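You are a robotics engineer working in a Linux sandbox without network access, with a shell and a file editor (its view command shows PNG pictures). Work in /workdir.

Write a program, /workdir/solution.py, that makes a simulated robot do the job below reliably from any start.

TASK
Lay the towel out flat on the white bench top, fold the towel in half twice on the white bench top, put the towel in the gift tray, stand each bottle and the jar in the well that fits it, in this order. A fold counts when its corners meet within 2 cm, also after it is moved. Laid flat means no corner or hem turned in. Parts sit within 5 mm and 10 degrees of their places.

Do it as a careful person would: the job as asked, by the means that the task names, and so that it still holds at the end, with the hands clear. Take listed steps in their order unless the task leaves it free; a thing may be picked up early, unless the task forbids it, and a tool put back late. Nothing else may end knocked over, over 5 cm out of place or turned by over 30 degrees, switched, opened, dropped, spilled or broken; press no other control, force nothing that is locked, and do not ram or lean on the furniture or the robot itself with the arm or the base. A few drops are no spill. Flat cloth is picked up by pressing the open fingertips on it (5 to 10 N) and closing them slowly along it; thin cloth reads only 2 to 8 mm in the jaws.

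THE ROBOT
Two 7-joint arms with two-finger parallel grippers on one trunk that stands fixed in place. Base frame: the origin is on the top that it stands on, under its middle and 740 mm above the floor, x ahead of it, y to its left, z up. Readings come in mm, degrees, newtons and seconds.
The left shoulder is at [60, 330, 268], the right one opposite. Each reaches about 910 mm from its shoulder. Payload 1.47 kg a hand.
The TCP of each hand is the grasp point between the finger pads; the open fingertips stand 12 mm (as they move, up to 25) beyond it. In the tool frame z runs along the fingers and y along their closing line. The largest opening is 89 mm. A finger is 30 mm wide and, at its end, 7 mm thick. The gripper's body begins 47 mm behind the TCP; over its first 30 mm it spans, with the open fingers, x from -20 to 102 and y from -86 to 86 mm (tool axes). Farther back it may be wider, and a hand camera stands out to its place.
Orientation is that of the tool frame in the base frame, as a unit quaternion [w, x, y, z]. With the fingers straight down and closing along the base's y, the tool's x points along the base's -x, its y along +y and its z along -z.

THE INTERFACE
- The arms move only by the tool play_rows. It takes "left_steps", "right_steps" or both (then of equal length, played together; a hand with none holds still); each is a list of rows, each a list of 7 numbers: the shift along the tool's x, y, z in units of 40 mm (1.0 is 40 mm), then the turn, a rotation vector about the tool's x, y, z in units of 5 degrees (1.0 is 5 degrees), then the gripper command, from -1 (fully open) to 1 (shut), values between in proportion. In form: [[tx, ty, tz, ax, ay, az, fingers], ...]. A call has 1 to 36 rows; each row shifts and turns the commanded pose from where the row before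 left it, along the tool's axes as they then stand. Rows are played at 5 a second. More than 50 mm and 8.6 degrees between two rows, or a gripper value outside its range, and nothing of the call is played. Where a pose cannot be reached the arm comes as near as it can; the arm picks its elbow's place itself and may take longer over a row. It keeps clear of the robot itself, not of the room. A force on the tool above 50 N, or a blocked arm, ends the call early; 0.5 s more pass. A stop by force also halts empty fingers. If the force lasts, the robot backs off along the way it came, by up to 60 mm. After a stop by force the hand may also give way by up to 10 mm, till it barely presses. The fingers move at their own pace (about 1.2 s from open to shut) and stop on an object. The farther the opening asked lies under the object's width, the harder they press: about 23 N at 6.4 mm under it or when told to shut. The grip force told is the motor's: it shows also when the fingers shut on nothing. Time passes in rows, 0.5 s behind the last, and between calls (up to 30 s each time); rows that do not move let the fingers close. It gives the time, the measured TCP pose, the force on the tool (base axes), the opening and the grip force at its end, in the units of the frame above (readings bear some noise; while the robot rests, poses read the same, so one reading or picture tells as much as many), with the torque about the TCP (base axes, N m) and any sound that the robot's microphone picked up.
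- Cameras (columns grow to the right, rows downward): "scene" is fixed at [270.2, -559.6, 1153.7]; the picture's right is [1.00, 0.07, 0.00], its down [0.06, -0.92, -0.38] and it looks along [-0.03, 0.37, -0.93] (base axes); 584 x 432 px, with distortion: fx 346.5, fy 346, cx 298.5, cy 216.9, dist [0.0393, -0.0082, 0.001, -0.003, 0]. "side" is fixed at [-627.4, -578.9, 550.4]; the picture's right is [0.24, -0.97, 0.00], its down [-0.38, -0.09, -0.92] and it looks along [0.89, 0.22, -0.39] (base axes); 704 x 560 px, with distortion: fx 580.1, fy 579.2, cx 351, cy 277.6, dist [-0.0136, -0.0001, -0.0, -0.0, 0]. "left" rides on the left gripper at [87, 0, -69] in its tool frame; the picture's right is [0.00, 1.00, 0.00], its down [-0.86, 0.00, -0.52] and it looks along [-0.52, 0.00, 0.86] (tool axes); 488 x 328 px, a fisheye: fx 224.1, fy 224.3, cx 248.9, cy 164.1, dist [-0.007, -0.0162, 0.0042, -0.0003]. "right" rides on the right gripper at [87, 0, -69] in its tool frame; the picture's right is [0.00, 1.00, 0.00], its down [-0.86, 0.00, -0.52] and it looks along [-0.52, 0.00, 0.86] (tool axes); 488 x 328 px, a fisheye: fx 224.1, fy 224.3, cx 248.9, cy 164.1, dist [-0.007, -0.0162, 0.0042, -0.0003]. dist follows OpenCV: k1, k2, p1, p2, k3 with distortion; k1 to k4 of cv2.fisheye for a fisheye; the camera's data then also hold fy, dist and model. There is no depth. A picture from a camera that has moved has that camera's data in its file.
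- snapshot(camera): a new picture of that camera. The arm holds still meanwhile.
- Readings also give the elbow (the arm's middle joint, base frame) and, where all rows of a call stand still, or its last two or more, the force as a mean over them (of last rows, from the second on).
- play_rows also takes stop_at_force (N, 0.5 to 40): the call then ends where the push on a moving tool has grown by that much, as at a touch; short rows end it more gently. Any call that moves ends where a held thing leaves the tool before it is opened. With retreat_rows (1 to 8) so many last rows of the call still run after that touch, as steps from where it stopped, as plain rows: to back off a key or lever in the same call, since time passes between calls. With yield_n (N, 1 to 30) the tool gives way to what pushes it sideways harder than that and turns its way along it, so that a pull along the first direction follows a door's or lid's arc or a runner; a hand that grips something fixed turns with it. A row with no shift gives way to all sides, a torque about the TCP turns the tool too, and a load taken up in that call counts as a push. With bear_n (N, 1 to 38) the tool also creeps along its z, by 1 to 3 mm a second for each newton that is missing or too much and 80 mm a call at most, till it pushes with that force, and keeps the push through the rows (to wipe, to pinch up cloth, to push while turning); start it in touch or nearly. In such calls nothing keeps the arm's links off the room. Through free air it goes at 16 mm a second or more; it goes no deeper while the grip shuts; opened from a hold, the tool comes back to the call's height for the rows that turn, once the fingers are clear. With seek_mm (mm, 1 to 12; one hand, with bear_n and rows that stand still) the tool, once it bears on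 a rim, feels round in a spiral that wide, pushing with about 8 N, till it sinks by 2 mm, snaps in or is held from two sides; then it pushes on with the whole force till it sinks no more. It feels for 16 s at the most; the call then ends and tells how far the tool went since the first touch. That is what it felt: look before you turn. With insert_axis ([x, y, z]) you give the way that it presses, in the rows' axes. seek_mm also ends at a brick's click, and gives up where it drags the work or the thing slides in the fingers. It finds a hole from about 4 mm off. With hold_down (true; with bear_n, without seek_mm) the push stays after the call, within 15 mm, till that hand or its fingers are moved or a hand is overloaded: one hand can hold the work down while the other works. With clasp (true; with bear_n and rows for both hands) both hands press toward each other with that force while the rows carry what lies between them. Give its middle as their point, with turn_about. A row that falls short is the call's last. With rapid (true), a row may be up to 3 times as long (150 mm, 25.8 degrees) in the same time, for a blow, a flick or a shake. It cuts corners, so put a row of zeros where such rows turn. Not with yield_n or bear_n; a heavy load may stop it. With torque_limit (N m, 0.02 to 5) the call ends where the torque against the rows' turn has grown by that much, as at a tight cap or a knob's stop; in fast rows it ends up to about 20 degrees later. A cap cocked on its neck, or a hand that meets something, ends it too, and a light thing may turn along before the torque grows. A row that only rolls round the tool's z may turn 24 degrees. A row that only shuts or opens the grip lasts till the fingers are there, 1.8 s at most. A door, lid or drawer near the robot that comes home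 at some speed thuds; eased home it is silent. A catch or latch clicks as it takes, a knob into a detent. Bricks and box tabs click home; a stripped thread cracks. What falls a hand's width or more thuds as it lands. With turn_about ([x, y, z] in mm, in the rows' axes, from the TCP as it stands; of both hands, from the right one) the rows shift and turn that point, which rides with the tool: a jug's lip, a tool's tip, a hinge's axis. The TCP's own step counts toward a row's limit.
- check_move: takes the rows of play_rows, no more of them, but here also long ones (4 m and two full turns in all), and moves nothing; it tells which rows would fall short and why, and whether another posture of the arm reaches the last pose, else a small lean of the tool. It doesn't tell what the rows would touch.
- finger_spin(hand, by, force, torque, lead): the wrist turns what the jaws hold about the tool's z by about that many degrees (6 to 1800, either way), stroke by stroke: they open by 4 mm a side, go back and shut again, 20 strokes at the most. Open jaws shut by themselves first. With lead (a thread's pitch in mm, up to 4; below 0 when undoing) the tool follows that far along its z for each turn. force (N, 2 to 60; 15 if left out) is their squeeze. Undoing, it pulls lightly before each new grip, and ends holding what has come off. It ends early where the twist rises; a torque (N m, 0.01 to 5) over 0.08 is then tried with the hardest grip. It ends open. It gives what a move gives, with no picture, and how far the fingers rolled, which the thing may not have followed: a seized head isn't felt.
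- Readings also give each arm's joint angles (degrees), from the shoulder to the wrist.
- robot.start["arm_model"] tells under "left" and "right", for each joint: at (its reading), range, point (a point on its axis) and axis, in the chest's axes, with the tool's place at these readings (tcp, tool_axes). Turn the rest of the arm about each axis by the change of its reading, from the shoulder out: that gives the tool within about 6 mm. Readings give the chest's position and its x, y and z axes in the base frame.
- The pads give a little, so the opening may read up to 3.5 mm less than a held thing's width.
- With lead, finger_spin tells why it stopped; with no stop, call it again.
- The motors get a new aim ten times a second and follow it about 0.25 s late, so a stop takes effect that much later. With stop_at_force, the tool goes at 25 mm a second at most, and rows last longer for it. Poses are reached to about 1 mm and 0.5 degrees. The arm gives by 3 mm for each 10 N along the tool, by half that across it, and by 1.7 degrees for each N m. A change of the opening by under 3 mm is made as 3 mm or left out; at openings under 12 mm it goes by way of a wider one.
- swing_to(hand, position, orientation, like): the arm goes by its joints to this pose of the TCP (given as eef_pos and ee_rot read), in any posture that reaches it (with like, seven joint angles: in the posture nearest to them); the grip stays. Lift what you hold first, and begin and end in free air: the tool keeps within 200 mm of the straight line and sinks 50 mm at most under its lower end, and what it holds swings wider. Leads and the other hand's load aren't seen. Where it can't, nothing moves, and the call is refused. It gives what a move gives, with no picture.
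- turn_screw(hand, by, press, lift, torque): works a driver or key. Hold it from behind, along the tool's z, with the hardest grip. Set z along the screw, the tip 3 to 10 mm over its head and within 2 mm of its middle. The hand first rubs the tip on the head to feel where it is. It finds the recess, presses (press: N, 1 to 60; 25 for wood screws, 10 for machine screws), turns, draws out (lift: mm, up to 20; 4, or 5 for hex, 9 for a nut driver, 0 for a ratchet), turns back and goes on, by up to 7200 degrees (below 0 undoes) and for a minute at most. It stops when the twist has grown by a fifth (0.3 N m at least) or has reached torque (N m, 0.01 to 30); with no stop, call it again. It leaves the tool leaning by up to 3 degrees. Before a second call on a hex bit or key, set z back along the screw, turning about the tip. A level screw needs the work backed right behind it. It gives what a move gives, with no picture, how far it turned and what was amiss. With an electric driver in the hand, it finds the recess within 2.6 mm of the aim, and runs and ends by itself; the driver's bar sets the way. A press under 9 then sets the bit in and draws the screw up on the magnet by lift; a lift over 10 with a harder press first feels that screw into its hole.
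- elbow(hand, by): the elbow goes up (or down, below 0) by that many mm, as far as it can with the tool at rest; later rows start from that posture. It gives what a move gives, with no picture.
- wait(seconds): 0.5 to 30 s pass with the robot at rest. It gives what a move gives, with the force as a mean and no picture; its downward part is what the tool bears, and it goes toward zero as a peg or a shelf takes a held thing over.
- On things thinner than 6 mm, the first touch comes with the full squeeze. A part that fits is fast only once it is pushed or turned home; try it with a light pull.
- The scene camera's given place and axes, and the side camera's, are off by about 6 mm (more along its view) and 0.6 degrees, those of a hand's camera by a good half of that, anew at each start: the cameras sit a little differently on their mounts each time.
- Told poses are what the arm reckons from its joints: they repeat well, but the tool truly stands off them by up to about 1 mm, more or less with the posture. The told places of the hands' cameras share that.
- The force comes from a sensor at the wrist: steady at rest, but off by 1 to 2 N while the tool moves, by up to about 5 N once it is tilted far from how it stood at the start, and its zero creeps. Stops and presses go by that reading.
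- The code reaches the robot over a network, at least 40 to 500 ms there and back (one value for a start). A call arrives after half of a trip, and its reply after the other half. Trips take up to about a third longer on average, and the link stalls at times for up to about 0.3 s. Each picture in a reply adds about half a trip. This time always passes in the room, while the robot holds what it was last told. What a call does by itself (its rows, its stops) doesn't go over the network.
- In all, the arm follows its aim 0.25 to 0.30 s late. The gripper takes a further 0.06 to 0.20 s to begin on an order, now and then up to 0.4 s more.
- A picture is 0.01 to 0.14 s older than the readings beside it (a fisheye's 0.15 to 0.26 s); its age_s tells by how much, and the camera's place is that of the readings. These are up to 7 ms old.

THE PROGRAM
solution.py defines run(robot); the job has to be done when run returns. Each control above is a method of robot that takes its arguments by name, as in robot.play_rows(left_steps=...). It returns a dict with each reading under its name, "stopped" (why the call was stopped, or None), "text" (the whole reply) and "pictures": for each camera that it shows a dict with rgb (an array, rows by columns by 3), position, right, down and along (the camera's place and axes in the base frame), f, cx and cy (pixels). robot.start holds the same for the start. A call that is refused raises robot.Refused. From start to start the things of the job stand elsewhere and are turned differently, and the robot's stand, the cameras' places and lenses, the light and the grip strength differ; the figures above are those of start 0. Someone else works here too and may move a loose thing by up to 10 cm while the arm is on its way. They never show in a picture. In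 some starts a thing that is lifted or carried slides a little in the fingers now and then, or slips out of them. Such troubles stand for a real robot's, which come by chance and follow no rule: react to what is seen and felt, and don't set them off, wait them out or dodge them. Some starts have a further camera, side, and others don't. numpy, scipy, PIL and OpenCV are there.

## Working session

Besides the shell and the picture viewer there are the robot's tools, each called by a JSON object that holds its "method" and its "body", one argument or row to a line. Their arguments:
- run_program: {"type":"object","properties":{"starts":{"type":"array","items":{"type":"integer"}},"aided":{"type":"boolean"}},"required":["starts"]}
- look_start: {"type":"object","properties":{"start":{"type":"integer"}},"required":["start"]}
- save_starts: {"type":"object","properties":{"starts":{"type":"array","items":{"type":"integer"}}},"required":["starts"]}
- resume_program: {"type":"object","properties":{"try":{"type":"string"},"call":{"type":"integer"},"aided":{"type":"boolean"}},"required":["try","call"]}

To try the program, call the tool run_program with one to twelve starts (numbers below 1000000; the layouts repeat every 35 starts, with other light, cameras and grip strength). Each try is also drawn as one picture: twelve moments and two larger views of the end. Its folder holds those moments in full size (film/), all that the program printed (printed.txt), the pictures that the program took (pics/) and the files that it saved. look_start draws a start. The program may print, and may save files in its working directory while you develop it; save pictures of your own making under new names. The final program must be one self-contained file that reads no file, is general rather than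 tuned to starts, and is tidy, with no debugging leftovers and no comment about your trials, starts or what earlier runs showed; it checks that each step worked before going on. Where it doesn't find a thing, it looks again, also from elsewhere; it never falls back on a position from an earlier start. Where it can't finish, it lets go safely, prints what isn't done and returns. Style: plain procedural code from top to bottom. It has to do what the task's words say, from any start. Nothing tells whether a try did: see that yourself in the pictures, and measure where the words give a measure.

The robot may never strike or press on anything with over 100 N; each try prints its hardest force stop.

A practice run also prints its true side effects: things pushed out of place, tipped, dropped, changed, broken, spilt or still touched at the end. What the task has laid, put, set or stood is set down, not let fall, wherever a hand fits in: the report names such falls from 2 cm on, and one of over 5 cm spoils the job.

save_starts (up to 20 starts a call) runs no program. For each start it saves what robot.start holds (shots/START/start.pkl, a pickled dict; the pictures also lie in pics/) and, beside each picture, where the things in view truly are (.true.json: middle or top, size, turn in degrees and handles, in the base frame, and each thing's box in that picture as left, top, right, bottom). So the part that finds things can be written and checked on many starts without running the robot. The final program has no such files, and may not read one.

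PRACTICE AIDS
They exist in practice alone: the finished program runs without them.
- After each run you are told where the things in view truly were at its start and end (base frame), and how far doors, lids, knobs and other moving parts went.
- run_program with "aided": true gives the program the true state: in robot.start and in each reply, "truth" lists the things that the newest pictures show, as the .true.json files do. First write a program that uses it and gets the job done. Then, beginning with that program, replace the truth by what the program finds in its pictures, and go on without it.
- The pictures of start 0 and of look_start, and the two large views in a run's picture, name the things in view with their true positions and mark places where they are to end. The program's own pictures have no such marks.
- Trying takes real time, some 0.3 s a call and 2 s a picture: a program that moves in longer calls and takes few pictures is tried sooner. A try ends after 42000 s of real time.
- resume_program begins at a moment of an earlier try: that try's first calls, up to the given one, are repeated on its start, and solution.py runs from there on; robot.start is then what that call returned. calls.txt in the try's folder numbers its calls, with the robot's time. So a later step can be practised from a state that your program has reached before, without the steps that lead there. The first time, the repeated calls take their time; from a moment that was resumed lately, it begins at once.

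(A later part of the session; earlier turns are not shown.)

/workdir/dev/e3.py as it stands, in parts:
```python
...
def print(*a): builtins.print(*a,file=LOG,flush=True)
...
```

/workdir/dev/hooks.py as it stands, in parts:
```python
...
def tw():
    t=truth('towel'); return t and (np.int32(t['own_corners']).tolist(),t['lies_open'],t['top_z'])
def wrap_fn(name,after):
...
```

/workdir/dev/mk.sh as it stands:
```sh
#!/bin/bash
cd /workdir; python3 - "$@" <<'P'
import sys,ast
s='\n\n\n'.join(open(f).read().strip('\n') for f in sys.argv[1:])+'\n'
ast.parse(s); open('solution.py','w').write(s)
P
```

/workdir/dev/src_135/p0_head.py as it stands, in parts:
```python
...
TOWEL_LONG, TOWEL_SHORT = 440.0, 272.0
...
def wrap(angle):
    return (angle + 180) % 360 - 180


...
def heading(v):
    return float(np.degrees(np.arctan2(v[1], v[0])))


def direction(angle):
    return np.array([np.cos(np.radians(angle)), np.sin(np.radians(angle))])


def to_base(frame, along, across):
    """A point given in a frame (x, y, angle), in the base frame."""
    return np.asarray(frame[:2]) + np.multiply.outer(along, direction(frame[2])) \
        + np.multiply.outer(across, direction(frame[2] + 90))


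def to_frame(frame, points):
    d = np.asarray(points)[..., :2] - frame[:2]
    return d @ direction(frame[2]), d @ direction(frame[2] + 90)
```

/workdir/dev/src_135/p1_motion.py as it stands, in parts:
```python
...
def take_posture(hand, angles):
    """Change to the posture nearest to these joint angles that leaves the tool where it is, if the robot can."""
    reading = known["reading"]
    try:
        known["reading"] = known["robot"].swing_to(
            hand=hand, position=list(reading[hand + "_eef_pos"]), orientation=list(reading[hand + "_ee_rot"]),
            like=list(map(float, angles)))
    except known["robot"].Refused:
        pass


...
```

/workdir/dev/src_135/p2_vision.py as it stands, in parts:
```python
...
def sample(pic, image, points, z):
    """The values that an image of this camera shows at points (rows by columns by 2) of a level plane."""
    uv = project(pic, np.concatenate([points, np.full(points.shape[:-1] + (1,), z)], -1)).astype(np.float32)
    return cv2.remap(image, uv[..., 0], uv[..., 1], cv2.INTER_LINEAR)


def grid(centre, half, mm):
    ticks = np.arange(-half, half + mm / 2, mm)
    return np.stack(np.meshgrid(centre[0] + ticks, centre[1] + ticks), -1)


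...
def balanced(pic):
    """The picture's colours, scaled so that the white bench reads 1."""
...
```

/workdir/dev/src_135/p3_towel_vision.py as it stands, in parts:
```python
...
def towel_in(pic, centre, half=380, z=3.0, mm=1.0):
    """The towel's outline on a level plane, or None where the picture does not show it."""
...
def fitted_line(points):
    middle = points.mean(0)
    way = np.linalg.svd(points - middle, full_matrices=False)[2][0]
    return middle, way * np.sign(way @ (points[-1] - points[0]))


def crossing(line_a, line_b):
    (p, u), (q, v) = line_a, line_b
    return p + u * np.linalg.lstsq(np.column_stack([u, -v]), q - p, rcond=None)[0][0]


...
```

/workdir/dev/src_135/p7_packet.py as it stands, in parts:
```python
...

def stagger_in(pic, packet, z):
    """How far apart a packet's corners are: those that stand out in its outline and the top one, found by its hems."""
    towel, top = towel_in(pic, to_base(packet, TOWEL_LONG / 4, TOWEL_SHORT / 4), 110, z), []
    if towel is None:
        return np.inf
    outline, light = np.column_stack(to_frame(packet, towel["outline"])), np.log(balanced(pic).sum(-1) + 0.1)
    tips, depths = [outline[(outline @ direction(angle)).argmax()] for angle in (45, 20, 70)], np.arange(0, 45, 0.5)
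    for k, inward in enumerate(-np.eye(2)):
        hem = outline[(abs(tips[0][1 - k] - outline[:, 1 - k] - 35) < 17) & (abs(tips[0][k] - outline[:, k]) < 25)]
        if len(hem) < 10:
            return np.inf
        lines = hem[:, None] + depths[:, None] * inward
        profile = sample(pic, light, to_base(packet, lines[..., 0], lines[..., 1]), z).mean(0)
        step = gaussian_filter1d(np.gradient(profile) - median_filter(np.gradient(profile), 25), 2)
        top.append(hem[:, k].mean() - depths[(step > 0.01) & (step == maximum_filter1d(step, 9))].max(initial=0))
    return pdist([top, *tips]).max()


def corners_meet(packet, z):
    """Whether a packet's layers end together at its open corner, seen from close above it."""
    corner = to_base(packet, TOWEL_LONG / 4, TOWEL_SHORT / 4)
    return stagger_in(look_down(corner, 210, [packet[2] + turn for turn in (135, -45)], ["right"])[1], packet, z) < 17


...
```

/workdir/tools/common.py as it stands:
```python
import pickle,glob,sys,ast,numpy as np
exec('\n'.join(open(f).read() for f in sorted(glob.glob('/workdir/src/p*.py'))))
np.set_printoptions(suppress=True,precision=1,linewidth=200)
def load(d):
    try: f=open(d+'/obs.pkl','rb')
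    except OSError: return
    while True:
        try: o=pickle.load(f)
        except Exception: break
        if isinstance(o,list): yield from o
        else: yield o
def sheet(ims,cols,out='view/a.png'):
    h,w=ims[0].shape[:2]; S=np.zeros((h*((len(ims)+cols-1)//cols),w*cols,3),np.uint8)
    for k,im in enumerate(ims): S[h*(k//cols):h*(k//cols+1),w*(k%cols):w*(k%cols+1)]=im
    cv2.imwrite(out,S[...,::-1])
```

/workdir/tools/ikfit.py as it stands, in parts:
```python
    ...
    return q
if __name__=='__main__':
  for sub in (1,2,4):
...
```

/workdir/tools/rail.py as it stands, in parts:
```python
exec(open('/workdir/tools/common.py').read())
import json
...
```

```bash
cd /workdir && cat runs/135_start620/pics/474_right.json | head -c 700; echo; cat > tools/stag3.py <<'E'
exec(open('/workdir/tools/common.py').read())
import json
from PIL import Image
TR={616:([227,-500,0],[[333,-440,16],[332,-434,11],[325,-441,31],[334,-438,25]]),
621:([225,-502,0],[[324,-443,28],[335,-439,15],[323,-440,15],[327,-435,10]]),
629:([516,-334,45],[[541,-223,28],[544,-218,19],[543,-219,14],[539,-215,8]]),
604:([588,-406,45],[[607,-299,28],[615,-286,20],[616,-289,15],[615,-284,9]]),
617:([327,-199,0],[[416,-132,26],[429,-131,21],[427,-134,15],[430,-130,10]]),
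618:([330,-599,0],[[436,-532,14],[435,-528,8],[420,-534,26],[434,-532,21]]),
619:([329,-300,0],[[424,-237,32],[431,-235,20],[430,-233,15],[425,-225,12]]),
620:([325,-151,0],[[427,-77,8],[425,-82,14],[426,-91,19],[415,-94,27]]),
622:([328,-606,0],[[428,-548,34],[434,-536,12],[421,-541,14],[421,-534,9]]),
623:([329,-603,0],[[421,-540,30],[435,-536,19],[430,-536,14],[428,-533,8]]),
624:([329,-400,0],[[432,-336,19],[419,-339,26],[426,-328,8],[430,-334,13]]),
625:([326,-305,0],[[429,-242,20],[416,-244,25],[428,-232,8],[429,-239,14]])}
def parts(pic, packet, z):
    towel, top = towel_in(pic, to_base(packet, TOWEL_LONG / 4, TOWEL_SHORT / 4), 110, z), []
    outline, light = np.column_stack(to_frame(packet, towel["outline"])), np.log(balanced(pic).sum(-1) + 0.1)
    tips, depths = [outline[(outline @ direction(angle)).argmax()] for angle in (45, 20, 70)], np.arange(0, 45, 0.5)
    for k, inward in enumerate(-np.eye(2)):
        hem = outline[(abs(tips[0][1 - k] - outline[:, 1 - k] - 35) < 17) & (abs(tips[0][k] - outline[:, k]) < 25)]
        lines = hem[:, None] + depths[:, None] * inward
        profile = sample(pic, light, to_base(packet, lines[..., 0], lines[..., 1]), z).mean(0)
        step = gaussian_filter1d(np.gradient(profile) - median_filter(np.gradient(profile), 25), 2)
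        top.append(hem[:, k].mean() - depths[(step > 0.01) & (step == maximum_filter1d(step, 9))].max(initial=0))
    return np.array([top,*tips])
def cases135():
    for s,(P,c) in TR.items():
        P=np.array(P,float); c=np.array(c,float); last=None
        for f in sorted(glob.glob('runs/135_start%d/pics/*_right.json'%s)):
            j=json.load(open(f)); p=np.array(j['position'])
            if abs(p[2]-210)<6 and np.linalg.norm(p[:2]-c[:,:2].mean(0))<40: last=f,j
        f,j=last; pic={k:(np.array(v) if isinstance(v,list) else v) for k,v in j.items()}; pic['rgb']=np.array(Image.open(f[:-4]+'png').convert('RGB'))
        yield str(s),pic,P,27.0,c
if __name__=='__main__':
  ims=[]
  for s,pic,P,z,c in cases135():
    c=c[np.argsort(c[:,2])]; true=pdist(c[:,:2]).max(); tips=parts(pic,P,z)
    C=np.column_stack(to_frame(P,c)); m=C.mean(0)-18; g=grid(m,45,0.3); im=np.clip(sample(pic,balanced(pic),to_base(P,g[...,0],g[...,1]),z)*300,0,255).astype(np.uint8)[:300,:300].copy()
    for k,q in enumerate(C): cv2.circle(im,tuple(np.int32((q-m+45)/0.3).tolist()),2,(255,255,0) if k==3 else (0,255,255),-1)
    for k,q in enumerate(tips): cv2.drawMarker(im,tuple(np.int32((q-m+45)/0.3).tolist()),(0,0,0) if k else (0,0,255),0,7)
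    cv2.putText(im,'%s true %.1f read %.1f'%(s,true,pdist(tips).max()),(2,12),0,0.45,(255,255,255),1); ims.append(im)
  sheet(ims,4)
E
python3 tools/stag3.py
```

```text
{"position": [232.6, -297.5, 289.1], "right": [-0.6555, 0.7552, 0.0011], "down": [0.7252, 0.6291, 0.2802], "along": [0.2108, 0.1845, -0.96], "f": 224.1, "cx": 248.9, "cy": 164.1, "fy": 224.3, "dist": [-0.007, -0.0162, 0.0042, -0.0003], "model": "fisheye", "age_s": 0.235}
```

View /workdir/view/a.png

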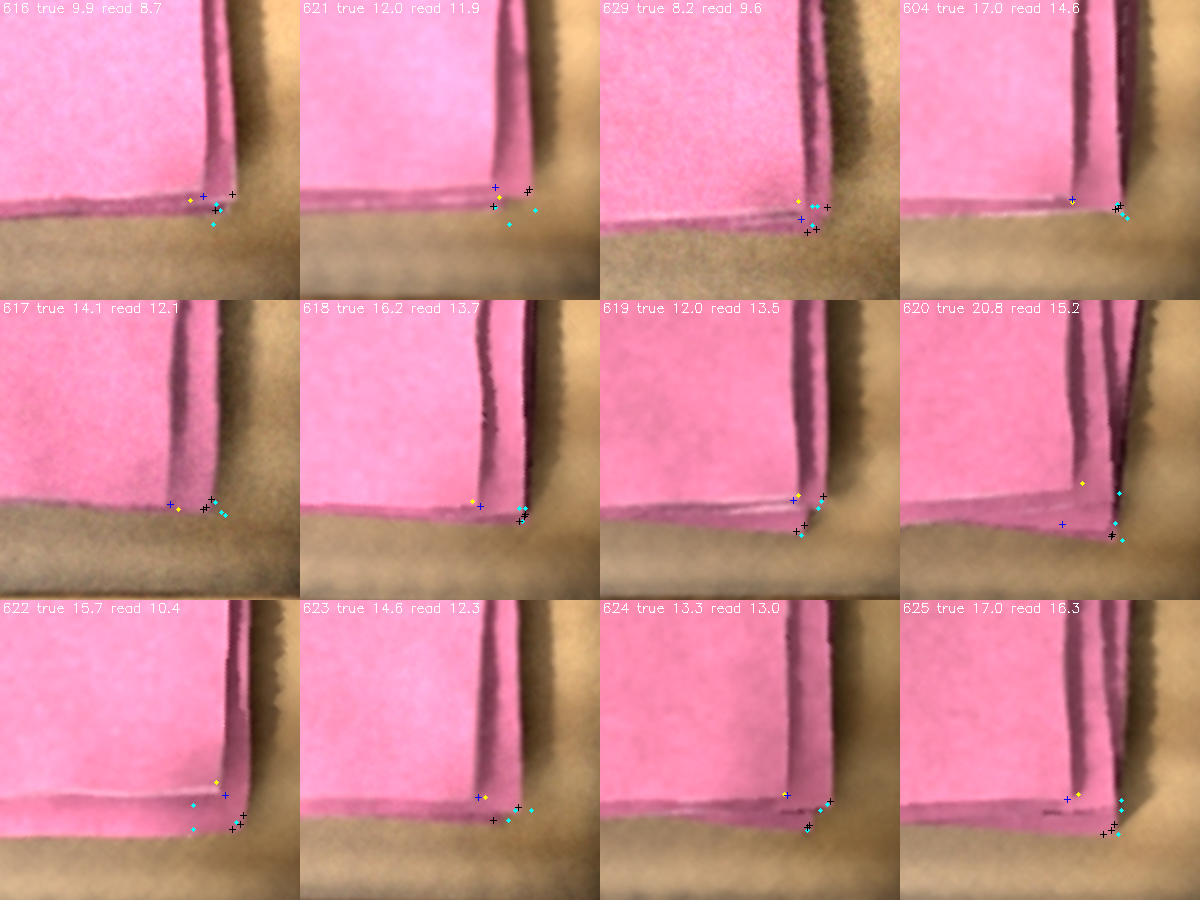

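```bash
cd /workdir; cat > /tmp/mkcases.py <<'E'
__name__='x'
exec(open('/workdir/tools/stag3.py').read())
C=list(cases135())
for d in sorted(glob.glob('runs/*')):
    if int(d[5:8])<88: continue
    for o in load(d):
        if o.get('tag')=='corner' and o.get('truth') and 'packet' in o:
            C.append((d[5:].replace('start',''),o['cam'],o['packet'],o['z'],np.array(o['truth']['own_corners'],float)))
pickle.dump(C,open('/workdir/dev/corner_cases.pkl','wb')); print(len(C))
E
python3 /tmp/mkcases.py
cat > tools/stag4.py <<'E'
__name__='x'
exec(open('/workdir/tools/stag3.py').read())
CASES=pickle.load(open('dev/corner_cases.pkl','rb'))
def new(pic, packet, z, MID=35, HALF=17, TH=0.01):
    towel, hems = towel_in(pic, to_base(packet, TOWEL_LONG / 4, TOWEL_SHORT / 4), 110, z), []
    outline, light = np.column_stack(to_frame(packet, towel["outline"])), np.log(balanced(pic).sum(-1) + 0.1)
    tips, depths = [outline[(outline @ direction(angle)).argmax()] for angle in (45, 20, 70)], np.arange(0, 45, 0.5)
    for k, inward in enumerate(-np.eye(2)):
        edge = outline[(abs(tips[0][1 - k] - outline[:, 1 - k] - MID) < HALF) & (abs(tips[0][k] - outline[:, k]) < 25)]
        middle, way = fitted_line(edge)
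        ways = [direction(90*(1-k) + slant) for slant in range(-16, 17, 2)]
        steps = []
        for w in ways:
            lines = middle + np.arange(-HALF, HALF + 1)[:, None, None] * w + depths[:, None] * inward
            slope = np.gradient(sample(pic, light, to_base(packet, lines[..., 0], lines[..., 1]), z).mean(0))
            steps.append(gaussian_filter1d(slope - median_filter(slope, 25), 2))
        step = np.max(steps, axis=0)
        found = np.nonzero((step > TH) & (step == maximum_filter1d(step, 9)))[0]
        hems.append((middle + depths[found[-1]] * inward, ways[np.argmax(steps, axis=0)[found[-1]]]) if len(found) else (middle, way))
    return np.array([crossing(*hems), *tips])
def show(f,sel,cols=6):
    ims=[]
    for i in sel:
        s,pic,P,z,c=CASES[i]; c=c[np.argsort(c[:,2])]; true=pdist(c[:,:2]).max(); tips=f(pic,P,z)
        C=np.column_stack(to_frame(P,c)); m=C.mean(0)-18; g=grid(m,45,0.4); im=np.clip(sample(pic,balanced(pic),to_base(P,g[...,0],g[...,1]),z)*280,0,255).astype(np.uint8)[:225,:225].copy()
        for k,q in enumerate(C): cv2.circle(im,tuple(np.int32((q-m+45)/0.4).tolist()),2,(255,255,0) if k==3 else (0,255,255),-1)
        for k,q in enumerate(tips): cv2.drawMarker(im,tuple(np.int32((q-m+45)/0.4).tolist()),(0,0,0) if k else (0,0,255),0,7)
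        cv2.putText(im,'%s t%.0f r%.0f o%.0f'%(s,true,pdist(tips).max(),pdist(parts(pic,P,z)).max()),(2,12),0,0.45,(0,0,0),1); ims.append(im)
    sheet(ims,cols)
def stats(f):
    R=np.array([(pdist(c[:,:2]).max(),pdist(f(pic,P,z)).max(),z) for s,pic,P,z,c in CASES]); out=[]
    for z in (22,27):
        r=R[(R[:,2]==z)&(R[:,0]<30)]; e=r[:,1]-r[:,0]
        out.append('n%d bias %.1f sd %.1f min %.1f max %.1f'%(len(r),e.mean(),e.std(),e.min(),e.max()))
    print(' | '.join(out)); return R
if len(sys.argv)==1:
    stats(parts)
    for a in ((35,17,.01),(35,17,.013),(32,15,.013),(38,20,.012)):
        print(a,end=' '); R=stats(lambda *x:new(*x,*a))
    R=stats(new); show(new,np.argsort(-abs(R[:,1]-R[:,0])*(R[:,2]==27))[:24])
E
python3 tools/stag4.py
```

```text
120
n56 bias -6.2 sd 3.4 min -13.1 max 1.6 | n62 bias -1.0 sd 1.7 min -5.6 max 2.5
(35, 17, 0.01) n56 bias -4.5 sd 3.6 min -11.7 max 2.1 | n62 bias -1.3 sd 1.6 min -6.0 max 2.4
(35, 17, 0.013) n56 bias -4.5 sd 3.6 min -11.7 max 2.1 | n62 bias -1.3 sd 1.6 min -6.0 max 2.4
(32, 15, 0.013) n56 bias -4.5 sd 3.6 min -11.9 max 2.2 | n62 bias -1.3 sd 1.5 min -6.1 max 2.4
(38, 20, 0.012) n56 bias -4.4 sd 3.6 min -11.7 max 2.3 | n62 bias -1.2 sd 1.6 min -6.0 max 2.4
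n56 bias -4.5 sd 3.6 min -11.7 max 2.1 | n62 bias -1.3 sd 1.6 min -6.0 max 2.4
```

View /workdir/view/a.png

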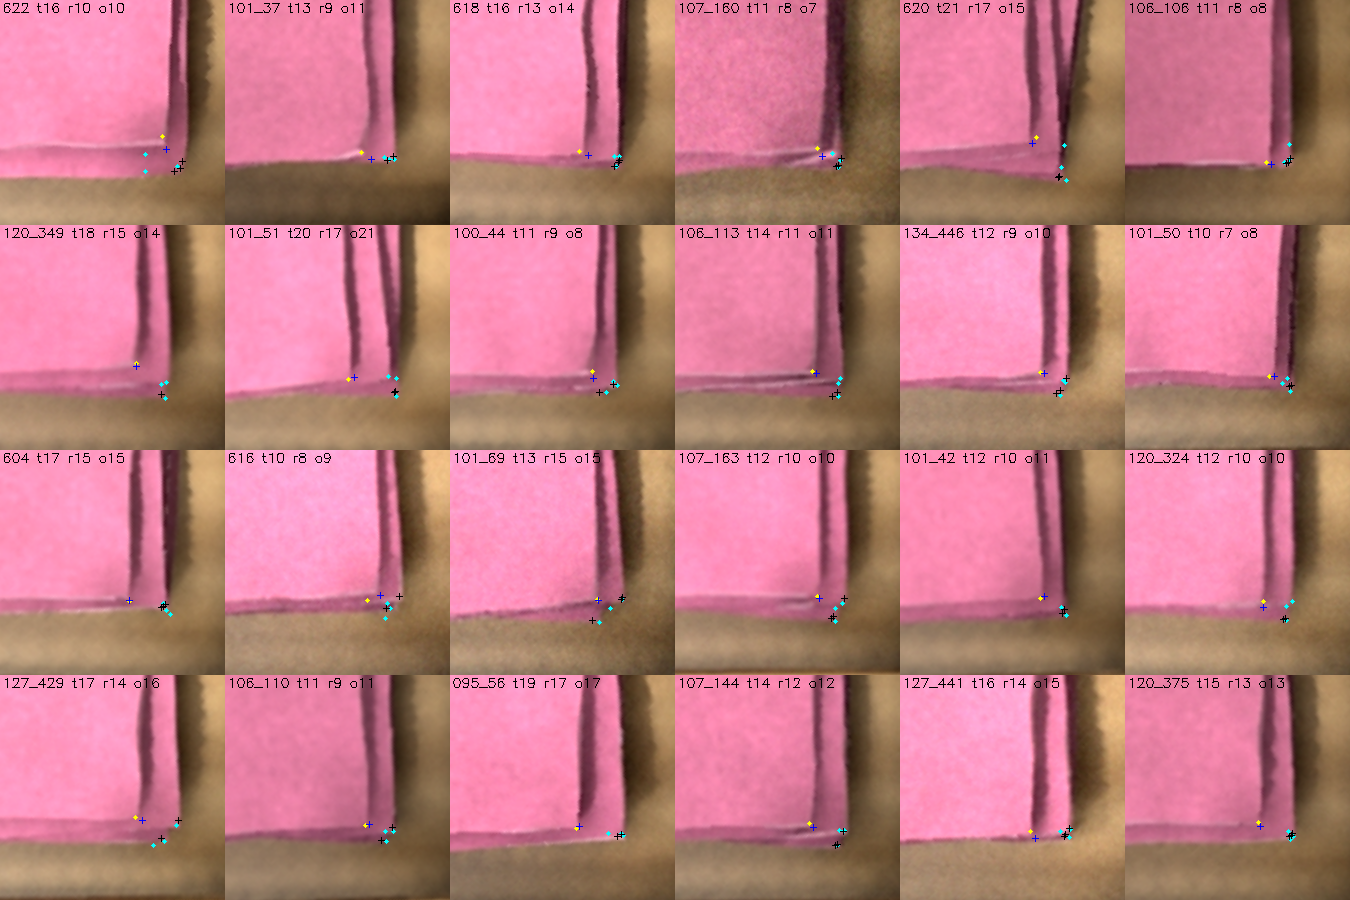

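```bash
cd /workdir && cat > /tmp/s5.py <<'E'
import sys; sys.argv.append('x')
exec(open('/workdir/tools/stag4.py').read())
R=stats(new); O=stats(parts)
for z in (27,22):
    print('z',z)
    idx=[i for i in np.argsort(-R[:,0]) if R[i,2]==z and (R[i,0]>15.5 or R[i,1]>14.5)]
    print('; '.join('%s t%.1f n%.1f o%.1f'%(CASES[i][0],R[i,0],R[i,1],O[i,1]) for i in idx))
    for th in (15,15.5,16,16.5,17):
        m=R[:,2]==z; print(th,'new rej',(R[m,1]>=th).sum(),'max acc %.1f'%R[m][R[m,1]<th,0].max(),' old rej',(O[m,1]>=th).sum(),'max acc %.1f'%O[m][O[m,1]<th,0].max())
E
python3 /tmp/s5.py
```

```text
n56 bias -4.5 sd 3.6 min -11.7 max 2.1 | n62 bias -1.3 sd 1.6 min -6.0 max 2.4
n56 bias -6.2 sd 3.4 min -13.1 max 1.6 | n62 bias -1.0 sd 1.7 min -5.6 max 2.5
z 27
107_160 t24.2 n23.3 o23.9; 106_106 t21.5 n22.4 o21.7; 127_422 t20.9 n22.0 o20.7; 620 t20.8 n17.3 o15.2; 101_51 t20.2 n17.1 o21.0; 095_56 t19.2 n17.1 o16.9; 101_51 t18.8 n20.0 o20.0; 092_104 t18.6 n16.8 o17.8; 120_349 t18.1 n14.9 o14.3; 107_152 t18.0 n17.6 o18.5; 106_119 t17.7 n15.8 o15.1; 127_433 t17.3 n16.0 o17.3; 604 t17.0 n14.6 o14.6; 625 t17.0 n15.4 o16.3; 127_429 t16.6 n14.4 o15.9; 127_433 t16.3 n14.6 o15.8; 618 t16.2 n12.5 o13.7; 127_441 t16.1 n14.0 o15.3; 107_170 t15.8 n14.2 o14.1; 622 t15.7 n9.6 o10.4; 120_314 t15.0 n14.6 o13.6; 127_454 t15.0 n15.0 o15.3; 101_69 t13.0 n15.4 o15.4
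15 new rej 14 max acc 18.1  old rej 17 max acc 18.1
15.5 new rej 11 max acc 18.1  old rej 12 max acc 20.8
16 new rej 10 max acc 18.1  old rej 10 max acc 20.8
16.5 new rej 9 max acc 18.1  old rej 9 max acc 20.8
17 new rej 8 max acc 18.6  old rej 8 max acc 20.8
z 22
107_144 t22.4 n21.3 o20.1; 095_56 t20.6 n17.6 o15.5; 097_56 t20.2 n13.3 o11.1; 107_150 t19.2 n11.8 o9.5; 107_170 t19.1 n9.1 o6.1; 100_44 t18.1 n6.6 o5.3; 107_144 t18.0 n18.2 o18.0; 107_144 t17.9 n9.0 o8.0; 106_106 t17.7 n6.0 o4.6; 120_375 t17.0 n9.9 o7.7; 107_152 t17.0 n9.9 o9.0; 127_441 t17.0 n15.1 o12.5; 106_110 t16.6 n8.9 o7.0; 127_422 t16.4 n5.0 o4.8; 093_61 t16.4 n12.6 o9.3; 106_116 t15.8 n6.9 o5.4; 106_106 t15.6 n5.5 o4.3; 134_429 t15.5 n5.9 o3.1
15 new rej 4 max acc 20.2  old rej 3 max acc 20.2
15.5 new rej 3 max acc 20.2  old rej 2 max acc 20.6
16 new rej 3 max acc 20.2  old rej 2 max acc 20.6
16.5 new rej 3 max acc 20.2  old rej 2 max acc 20.6
17 new rej 3 max acc 20.2  old rej 2 max acc 20.6
```

```bash
cd /workdir && python3 - <<'E'
s=open('src/p7_packet.py').read()
a=s.index('def stagger_in'); b=s.index('def corners_meet')
s=s[:a]+'''def top_hem(pic, packet, z, edge, inward):
    """The line of the top layer's hem: the innermost step up in brightness beside a stretch of a packet's outline."""
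    light, depths, steps = np.log(balanced(pic).sum(-1) + 0.1), np.arange(0, 45, 0.5), []
    ways = [direction(heading(inward) + 90 + slant) for slant in range(-16, 17, 2)]
    for way in ways:
        lines = edge.mean(0) + np.arange(-17, 18)[:, None, None] * way + depths[:, None] * inward
        slope = np.gradient(sample(pic, light, to_base(packet, lines[..., 0], lines[..., 1]), z).mean(0))
        steps.append(gaussian_filter1d(slope - median_filter(slope, 25), 2))
    step = np.max(steps, axis=0)
    found = np.nonzero((step > 0.013) & (step == maximum_filter1d(step, 9)))[0]
    if not len(found):
        return fitted_line(edge)
    return edge.mean(0) + depths[found[-1]] * inward, ways[np.argmax(steps, axis=0)[found[-1]]]


def stagger_in(pic, packet, z):
    """How far apart a packet's corners are: those that stand out in its outline and the top one, found by its hems."""
    towel, hems = towel_in(pic, to_base(packet, TOWEL_LONG / 4, TOWEL_SHORT / 4), 110, z), []
    if towel is None:
        return np.inf
    outline = np.column_stack(to_frame(packet, towel["outline"]))
    tips = [outline[(outline @ direction(angle)).argmax()] for angle in (45, 20, 70)]
    for k, inward in enumerate(-np.eye(2)):
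        edge = outline[(abs(tips[0][1 - k] - outline[:, 1 - k] - 35) < 17) & (abs(tips[0][k] - outline[:, k]) < 25)]
        if len(edge) < 10:
            return np.inf
        hems.append(top_hem(pic, packet, z, edge, inward))
    return pdist([crossing(*hems), *tips]).max()


'''+s[b:]
assert s.count('packet, z) < 17')==1
s=s.replace('packet, z) < 17','packet, z) < 16')
open('src/p7_packet.py','w').write(s)
E
cat > /tmp/s6.py <<'E'
import sys; sys.argv.append('x')
exec(open('/workdir/tools/stag4.py').read())
R=np.array([(pdist(c[:,:2]).max(),stagger_in(pic,P,z),z) for s,pic,P,z,c in CASES])
for z in (22,27): m=R[:,2]==z; print(z,(R[m,1]>=16).sum(),R[m][R[m,1]<16,0].max())
U=[]
for r in (110,111,116,117,122,128,132,135):
  for f in sorted(glob.glob('runs/%d_*/pics/*_right.json'%r)):
    j=json.load(open(f)); p=np.array(j['position'])
    if abs(p[2]-210)<3 and abs(j['along'][2]+0.96)<0.01:
        pic={k:(np.array(v) if isinstance(v,list) else v) for k,v in j.items()}; pic['rgb']=np.array(Image.open(f[:-4]+'png').convert('RGB'))
        if U and np.allclose(U[-1][1]['position'],p,atol=1): U.pop()
        t=towel_in(pic,p[:2],110,24.0)
        if t is None: continue
        yaw=heading(-pic['down'][:2]); ang=min((yaw-135,yaw+45),key=lambda a:abs(wrap(heading(p[:2]-t['centre'])-a-45)))
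        if abs(wrap(heading(p[:2]-t['centre'])-ang-45))>20: continue
        P=np.array([*to_base([*p[:2],ang],-110,-68),ang])
        beyond=sample(pic,balanced(pic),to_base(P,np.full((2,2),135.),np.full((2,2),60.)),20.)[0,0]
        U.append((f[5:].split('/')[0].replace('start',''),pic,P,27.0 if beyond[2]<0.75*beyond[0] else 22.0))
V=np.array([(stagger_in(pic,P,z),pdist(parts(pic,P,z)).max(),z) for s,pic,P,z in U]); print(len(V))
for z in (22,27): m=V[:,2]==z; print(z,m.sum(),'new rej',(V[m,0]>=16).sum(),'old rej',(V[m,1]>=17).sum())
sel=[i for i in range(len(V)) if (V[i,0]>=16)!=(V[i,1]>=17)]
CASES[:]=[(*U[i],np.array([[*to_base(U[i][2],112,70),0]]*2)) for i in sel]; show(lambda *x:new(*x,35,17,.013),range(min(len(sel),24)))
E
python3 /tmp/s6.py
```

```text
22 3 20.248456731316587
27 10 18.110770276274835
211
22 104 new rej 11 old rej 7
27 107 new rej 14 old rej 14
```

View /workdir/view/a.png

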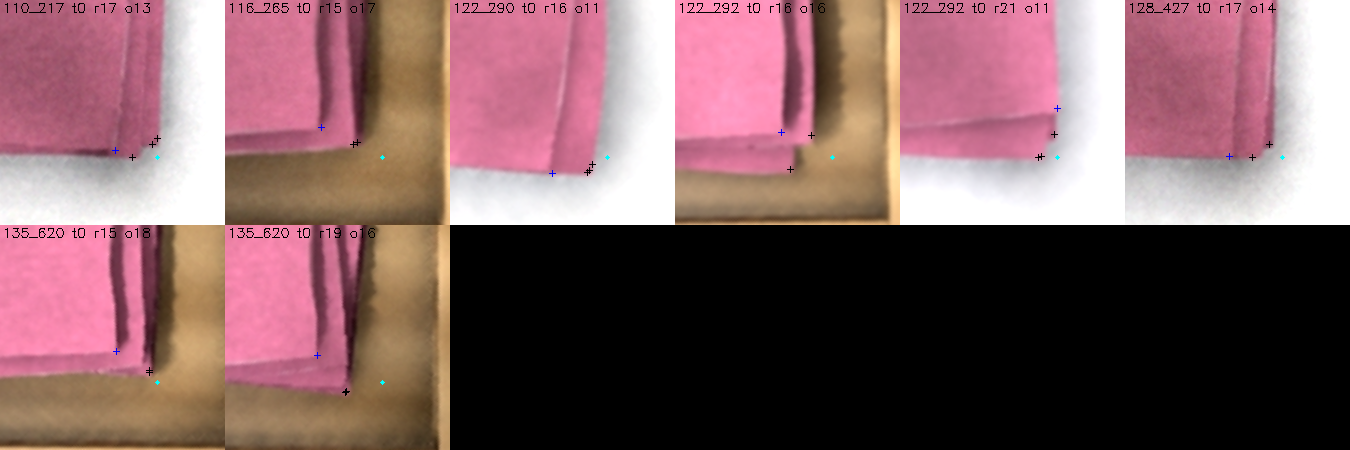

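```bash
cd /workdir && awk 'length>120' src/*.py; dev/mk.sh src/p*.py; python3 -m pyflakes solution.py 2>&1 | head -5; cp solution.py dev/solution_136.py; rm -rf dev/src_136; cp -r src dev/src_136
```

```text
python3.13: No module named pyflakes
```

{"method": "run_program", "body": {
  "starts": [626,627,628,655,595,596,597,598,599,600,601,602]
}}

```text
start 626: the program ran to its end; ended at 484 s after 211 calls; force stops 0; side effects: none; picture: runs/136_start626/film.png
truly, at the start (base frame, mm): towel middle [404.0, 298.0, 19.0], its own corners [[382.0, 229.0, 3.0], [491.0, 302.0, 3.0], [287.0, 432.0, 5.0], [370.0, 183.0, 20.0]], 33% lying open; white bench top top [320.0, 50.0, 0.0], turned -90.0 degrees; tray top [328.0, -300.0, 5.0], turned -90.0 degrees; round conditioner bottle middle [345.0, -471.0, 44.0], turned 121.0 degrees; small shampoo bottle middle [441.0, -450.0, 51.0], turned 5.0 degrees; small mask jar middle [240.0, -525.0, 23.0], turned -126.0 degrees; gift tray middle [360.0, -300.0, 13.0], turned -90.0 degrees
truly, at the end (base frame, mm): towel middle [327.0, -299.0, 16.0], its own corners [[428.0, -229.0, 14.0], [427.0, -223.0, 9.0], [416.0, -234.0, 26.0], [429.0, -230.0, 20.0]], 26% lying open; white bench top top [320.0, 50.0, 0.0], turned -90.0 degrees; tray top [328.0, -300.0, 5.0], turned -90.0 degrees; round conditioner bottle middle [501.0, -234.0, 49.0], turned 61.0 degrees; small shampoo bottle middle [501.0, -294.0, 56.0], turned 90.0 degrees; small mask jar middle [501.0, -363.0, 28.0], turned -156.0 degrees

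start 627: the program ran to its end; ended at 615 s after 245 calls; force stops 0; side effects: none; picture: runs/136_start627/film.png
truly, at the start (base frame, mm): towel middle [354.0, 237.0, 19.0], its own corners [[331.0, 164.0, 3.0], [440.0, 247.0, 3.0], [290.0, 371.0, 4.0], [282.0, 135.0, 7.0]], 31% lying open; white bench top top [320.0, -50.0, 0.0], turned -90.0 degrees; tray top [328.0, -400.0, 5.0], turned -90.0 degrees; round conditioner bottle middle [277.0, -650.0, 44.0], turned -162.0 degrees; small shampoo bottle middle [127.0, -574.0, 51.0], turned -172.0 degrees; small mask jar middle [398.0, -640.0, 23.0], turned 62.0 degrees
truly, at the end (base frame, mm): towel middle [328.0, -401.0, 17.0], its own corners [[432.0, -337.0, 19.0], [419.0, -337.0, 26.0], [428.0, -332.0, 8.0], [428.0, -336.0, 14.0]], 26% lying open; white bench top top [320.0, -50.0, 0.0], turned -90.0 degrees; tray top [328.0, -401.0, 5.0], turned -90.0 degrees; round conditioner bottle middle [500.0, -335.0, 49.0], turned 169.0 degrees; small shampoo bottle middle [501.0, -395.0, 56.0], turned -89.0 degrees; small mask jar middle [500.0, -465.0, 28.0], turned 17.0 degrees; gift tray middle [360.0, -401.0, 13.0], turned -90.0 degrees

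start 628: the program ran to its end; ended at 750 s after 319 calls; force stops 0; side effects: none; picture: runs/136_start628/film.png
truly, at the start (base frame, mm): towel middle [294.0, 259.0, 22.0], its own corners [[312.0, 202.0, 3.0], [365.0, 310.0, 3.0], [162.0, 301.0, 3.0], [355.0, 171.0, 16.0]], 29% lying open; white bench top top [320.0, 50.0, 0.0], turned -90.0 degrees; tray top [328.0, -300.0, 5.0], turned -90.0 degrees; round conditioner bottle middle [441.0, -453.0, 44.0], turned -153.0 degrees; small shampoo bottle middle [541.0, -470.0, 51.0], turned -173.0 degrees; small mask jar middle [254.0, -494.0, 23.0], turned 155.0 degrees; gift tray middle [360.0, -300.0, 13.0], turned -90.0 degrees
truly, at the end (base frame, mm): towel middle [328.0, -297.0, 17.0], its own corners [[433.0, -236.0, 19.0], [421.0, -236.0, 25.0], [432.0, -232.0, 8.0], [432.0, -235.0, 13.0]], 25% lying open; white bench top top [320.0, 50.0, 0.0], turned -90.0 degrees; tray top [328.0, -298.0, 5.0], turned -90.0 degrees; round conditioner bottle middle [500.0, -232.0, 49.0], turned -101.0 degrees; small shampoo bottle middle [501.0, -294.0, 56.0], turned -88.0 degrees; small mask jar middle [500.0, -363.0, 28.0], turned 94.0 degrees

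start 655: the program ran to its end; ended at 1005 s after 394 calls; force stops 0; side effects: none; picture: runs/136_start655/film.png
truly, at the start (base frame, mm): towel middle [274.0, 456.0, 20.0], its own corners [[295.0, 395.0, 3.0], [364.0, 497.0, 3.0], [184.0, 542.0, 3.0], [302.0, 379.0, 49.0]], 31% lying open; white bench top top [320.0, 200.0, 0.0], turned -90.0 degrees; tray top [328.0, -150.0, 5.0], turned -90.0 degrees; round conditioner bottle middle [232.0, -297.0, 44.0], turned -92.0 degrees; small shampoo bottle middle [170.0, -321.0, 51.0], turned 59.0 degrees; small mask jar middle [367.0, -337.0, 23.0], turned 119.0 degrees; gift tray middle [360.0, -150.0, 13.0], turned -90.0 degrees
truly, at the end (base frame, mm): towel middle [328.0, -153.0, 16.0], its own corners [[428.0, -83.0, 8.0], [431.0, -86.0, 13.0], [431.0, -88.0, 19.0], [419.0, -91.0, 32.0]], 26% lying open; white bench top top [320.0, 200.0, 0.0], turned -90.0 degrees; tray top [328.0, -153.0, 5.0], turned -90.0 degrees; round conditioner bottle middle [501.0, -86.0, 49.0], turned 167.0 degrees; small shampoo bottle middle [501.0, -145.0, 56.0], turned 91.0 degrees; small mask jar middle [501.0, -216.0, 28.0], turned 26.0 degrees

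start 595: the program ran to its end; ended at 626 s after 281 calls; force stops 0; side effects: none; picture: runs/136_start595/film.png
truly, at the start (base frame, mm): towel middle [308.0, 243.0, 20.0], its own corners [[318.0, 175.0, 3.0], [400.0, 269.0, 3.0], [168.0, 341.0, 4.0], [311.0, 125.0, 27.0]], 32% lying open; white bench top top [320.0, -50.0, 0.0], turned -90.0 degrees; tray top [328.0, -400.0, 5.0], turned -90.0 degrees; round conditioner bottle middle [222.0, -576.0, 44.0], turned -48.0 degrees; small shampoo bottle middle [58.0, -514.0, 51.0], turned -62.0 degrees; small mask jar middle [341.0, -605.0, 23.0], turned -178.0 degrees
truly, at the end (base frame, mm): towel middle [330.0, -401.0, 18.0], its own corners [[428.0, -339.0, 28.0], [433.0, -339.0, 22.0], [433.0, -340.0, 16.0], [430.0, -334.0, 9.0]], 25% lying open; white bench top top [320.0, -50.0, 0.0], turned -90.0 degrees; tray top [328.0, -400.0, 5.0], turned -90.0 degrees; round conditioner bottle middle [500.0, -332.0, 49.0], turned -78.0 degrees; small shampoo bottle middle [500.0, -393.0, 56.0], turned -90.0 degrees; small mask jar middle [500.0, -465.0, 28.0], turned 137.0 degrees; gift tray middle [360.0, -400.0, 13.0], turned -90.0 degrees

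start 596: the program ran to its end; ended at 664 s after 296 calls; force stops 0; side effects: none; picture: runs/136_start596/film.png
truly, at the start (base frame, mm): towel middle [343.0, 206.0, 21.0], its own corners [[339.0, 125.0, 3.0], [431.0, 224.0, 3.0], [228.0, 314.0, 3.0], [323.0, 92.0, 18.0]], 30% lying open; white bench top top [320.0, -50.0, 0.0], turned -90.0 degrees; tray top [328.0, -400.0, 5.0], turned -90.0 degrees; round conditioner bottle middle [441.0, -579.0, 44.0], turned -88.0 degrees; small shampoo bottle middle [271.0, -600.0, 51.0], turned 162.0 degrees; small mask jar middle [68.0, -519.0, 23.0], turned 73.0 degrees
truly, at the end (base frame, mm): towel middle [326.0, -401.0, 16.0], its own corners [[430.0, -337.0, 19.0], [419.0, -337.0, 25.0], [431.0, -337.0, 8.0], [429.0, -339.0, 14.0]], 26% lying open; white bench top top [320.0, -50.0, 0.0], turned -90.0 degrees; tray top [328.0, -400.0, 5.0], turned -90.0 degrees; round conditioner bottle middle [501.0, -334.0, 49.0], turned -148.0 degrees; small shampoo bottle middle [500.0, -395.0, 56.0], turned 90.0 degrees; small mask jar middle [500.0, -464.0, 28.0], turned 84.0 degrees; gift tray middle [360.0, -400.0, 13.0], turned -90.0 degrees

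start 597: the program ran to its end; ended at 543 s after 234 calls; force stops 0; side effects: none; picture: runs/136_start597/film.png
truly, at the start (base frame, mm): towel middle [279.0, -8.0, 21.0], its own corners [[247.0, -84.0, 3.0], [358.0, 3.0, 3.0], [205.0, 133.0, 3.0], [263.0, -108.0, 41.0]], 28% lying open; white bench top top [270.0, -200.0, 0.0], turned -90.0 degrees; tray top [278.0, -550.0, 5.0], turned -90.0 degrees; round conditioner bottle middle [231.0, -705.0, 44.0], turned 61.0 degrees; small shampoo bottle middle [42.0, -653.0, 51.0], turned -20.0 degrees; small mask jar middle [137.0, -794.0, 23.0], turned 92.0 degrees; gift tray middle [310.0, -550.0, 13.0], turned -90.0 degrees
truly, at the end (base frame, mm): towel middle [278.0, -549.0, 16.0], its own corners [[371.0, -489.0, 29.0], [380.0, -485.0, 20.0], [379.0, -481.0, 14.0], [377.0, -474.0, 9.0]], 26% lying open; white bench top top [270.0, -200.0, 0.0], turned -90.0 degrees; tray top [278.0, -551.0, 5.0], turned -90.0 degrees; round conditioner bottle middle [450.0, -485.0, 49.0], turned 31.0 degrees; small shampoo bottle middle [450.0, -544.0, 56.0], turned -89.0 degrees; small mask jar middle [450.0, -615.0, 28.0], turned 78.0 degrees; gift tray middle [310.0, -551.0, 13.0], turned -90.0 degrees

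start 598: the program ran to its end; ended at 568 s after 267 calls; force stops 0; side effects: none; picture: runs/136_start598/film.png
truly, at the start (base frame, mm): towel middle [362.0, 227.0, 22.0], its own corners [[327.0, 157.0, 3.0], [436.0, 237.0, 3.0], [309.0, 350.0, 3.0], [362.0, 127.0, 31.0]], 26% lying open; white bench top top [320.0, -50.0, 0.0], turned -90.0 degrees; tray top [328.0, -400.0, 5.0], turned -90.0 degrees; round conditioner bottle middle [480.0, -643.0, 44.0], turned -29.0 degrees; small shampoo bottle middle [244.0, -614.0, 51.0], turned 88.0 degrees; small mask jar middle [76.0, -543.0, 23.0], turned 83.0 degrees
truly, at the end (base frame, mm): towel middle [327.0, -401.0, 18.0], its own corners [[428.0, -333.0, 14.0], [429.0, -328.0, 8.0], [412.0, -335.0, 28.0], [428.0, -335.0, 21.0]], 25% lying open; white bench top top [320.0, -50.0, 0.0], turned -90.0 degrees; tray top [328.0, -402.0, 5.0], turned -90.0 degrees; round conditioner bottle middle [500.0, -334.0, 49.0], turned -173.0 degrees; small shampoo bottle middle [500.0, -395.0, 56.0], turned 90.0 degrees; small mask jar middle [501.0, -464.0, 28.0], turned 83.0 degrees; gift tray middle [360.0, -401.0, 13.0], turned -90.0 degrees

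start 599: the program ran to its end; ended at 533 s after 241 calls; force stops 0; side effects: none; picture: runs/136_start599/film.png
truly, at the start (base frame, mm): towel middle [363.0, 371.0, 19.0], its own corners [[389.0, 316.0, 3.0], [444.0, 416.0, 3.0], [225.0, 452.0, 3.0], [351.0, 237.0, 4.0]], 33% lying open; white bench top top [320.0, 150.0, 0.0], turned -90.0 degrees; tray top [328.0, -200.0, 5.0], turned -90.0 degrees; round conditioner bottle middle [426.0, -450.0, 44.0], turned 12.0 degrees; small shampoo bottle middle [576.0, -286.0, 51.0], turned 63.0 degrees; small mask jar middle [82.0, -226.0, 23.0], turned -134.0 degrees; gift tray middle [360.0, -200.0, 13.0], turned -90.0 degrees
truly, at the end (base frame, mm): towel middle [326.0, -201.0, 17.0], its own corners [[432.0, -138.0, 21.0], [417.0, -138.0, 26.0], [427.0, -131.0, 8.0], [428.0, -135.0, 14.0]], 26% lying open; white bench top top [320.0, 150.0, 0.0], turned -90.0 degrees; tray top [328.0, -201.0, 5.0], turned -90.0 degrees; round conditioner bottle middle [498.0, -134.0, 49.0], turned -63.0 degrees; small shampoo bottle middle [500.0, -195.0, 56.0], turned 90.0 degrees; small mask jar middle [499.0, -263.0, 28.0], turned -74.0 degrees

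start 600: the program ran to its end; ended at 724 s after 350 calls; force stops 0; side effects: none; picture: runs/136_start600/film.png
truly, at the start (base frame, mm): towel middle [287.0, 369.0, 22.0], its own corners [[300.0, 303.0, 3.0], [367.0, 406.0, 3.0], [157.0, 461.0, 3.0], [290.0, 246.0, 22.0]], 29% lying open; white bench top top [320.0, 150.0, 0.0], turned -90.0 degrees; tray top [328.0, -200.0, 5.0], turned -90.0 degrees; round conditioner bottle middle [429.0, -357.0, 44.0], turned -66.0 degrees; small shampoo bottle middle [394.0, -431.0, 51.0], turned -5.0 degrees; small mask jar middle [273.0, -396.0, 23.0], turned 118.0 degrees; gift tray middle [360.0, -200.0, 13.0], turned -90.0 degrees
truly, at the end (base frame, mm): towel middle [326.0, -201.0, 17.0], its own corners [[429.0, -136.0, 19.0], [417.0, -138.0, 27.0], [430.0, -135.0, 8.0], [430.0, -138.0, 14.0]], 25% lying open; white bench top top [320.0, 150.0, 0.0], turned -90.0 degrees; tray top [328.0, -200.0, 5.0], turned -90.0 degrees; round conditioner bottle middle [500.0, -133.0, 49.0], turned 169.0 degrees; small shampoo bottle middle [500.0, -194.0, 56.0], turned 91.0 degrees; small mask jar middle [499.0, -264.0, 28.0], turned 88.0 degrees

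start 601: the program ran to its end; ended at 534 s after 235 calls; force stops 0; side effects: none; picture: runs/136_start601/film.png
truly, at the start (base frame, mm): towel middle [294.0, 435.0, 21.0], its own corners [[304.0, 374.0, 3.0], [376.0, 472.0, 3.0], [191.0, 531.0, 3.0], [293.0, 311.0, 19.0]], 29% lying open; white bench top top [320.0, 150.0, 0.0], turned -90.0 degrees; tray top [328.0, -200.0, 5.0], turned -90.0 degrees; round conditioner bottle middle [555.0, -405.0, 44.0], turned -63.0 degrees; small shampoo bottle middle [310.0, -354.0, 51.0], turned 33.0 degrees; small mask jar middle [55.0, -176.0, 23.0], turned 53.0 degrees; gift tray middle [360.0, -200.0, 13.0], turned -90.0 degrees
truly, at the end (base frame, mm): towel middle [327.0, -202.0, 17.0], its own corners [[432.0, -139.0, 8.0], [431.0, -141.0, 14.0], [430.0, -141.0, 22.0], [417.0, -143.0, 32.0]], 25% lying open; white bench top top [320.0, 150.0, 0.0], turned -90.0 degrees; tray top [328.0, -201.0, 5.0], turned -90.0 degrees; round conditioner bottle middle [499.0, -136.0, 49.0], turned -137.0 degrees; small shampoo bottle middle [499.0, -194.0, 56.0], turned 92.0 degrees; small mask jar middle [500.0, -265.0, 28.0], turned 53.0 degrees

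start 602: the program ran to its end; ended at 640 s after 265 calls; force stops 0; side effects: none; picture: runs/136_start602/film.png
truly, at the start (base frame, mm): towel middle [340.0, 318.0, 22.0], its own corners [[337.0, 243.0, 3.0], [427.0, 339.0, 4.0], [243.0, 426.0, 3.0], [338.0, 195.0, 22.0]], 27% lying open; white bench top top [320.0, 50.0, 0.0], turned -90.0 degrees; tray top [328.0, -300.0, 5.0], turned -90.0 degrees; round conditioner bottle middle [301.0, -519.0, 44.0], turned -167.0 degrees; small shampoo bottle middle [201.0, -483.0, 51.0], turned 133.0 degrees; small mask jar middle [462.0, -464.0, 23.0], turned -17.0 degrees; gift tray middle [360.0, -300.0, 13.0], turned -90.0 degrees
truly, at the end (base frame, mm): towel middle [329.0, -302.0, 17.0], its own corners [[425.0, -240.0, 28.0], [433.0, -238.0, 18.0], [429.0, -235.0, 13.0], [426.0, -232.0, 8.0]], 26% lying open; white bench top top [320.0, 50.0, 0.0], turned -90.0 degrees; tray top [328.0, -301.0, 5.0], turned -90.0 degrees; round conditioner bottle middle [501.0, -234.0, 49.0], turned 148.0 degrees; small shampoo bottle middle [501.0, -295.0, 56.0], turned 91.0 degrees; small mask jar middle [499.0, -364.0, 28.0], turned -93.0 degrees
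```

```bash
cd /workdir; cat runs/136_*/printed.txt | head; cmp solution.py dev/solution_136.py
```

```text
(no output)
```

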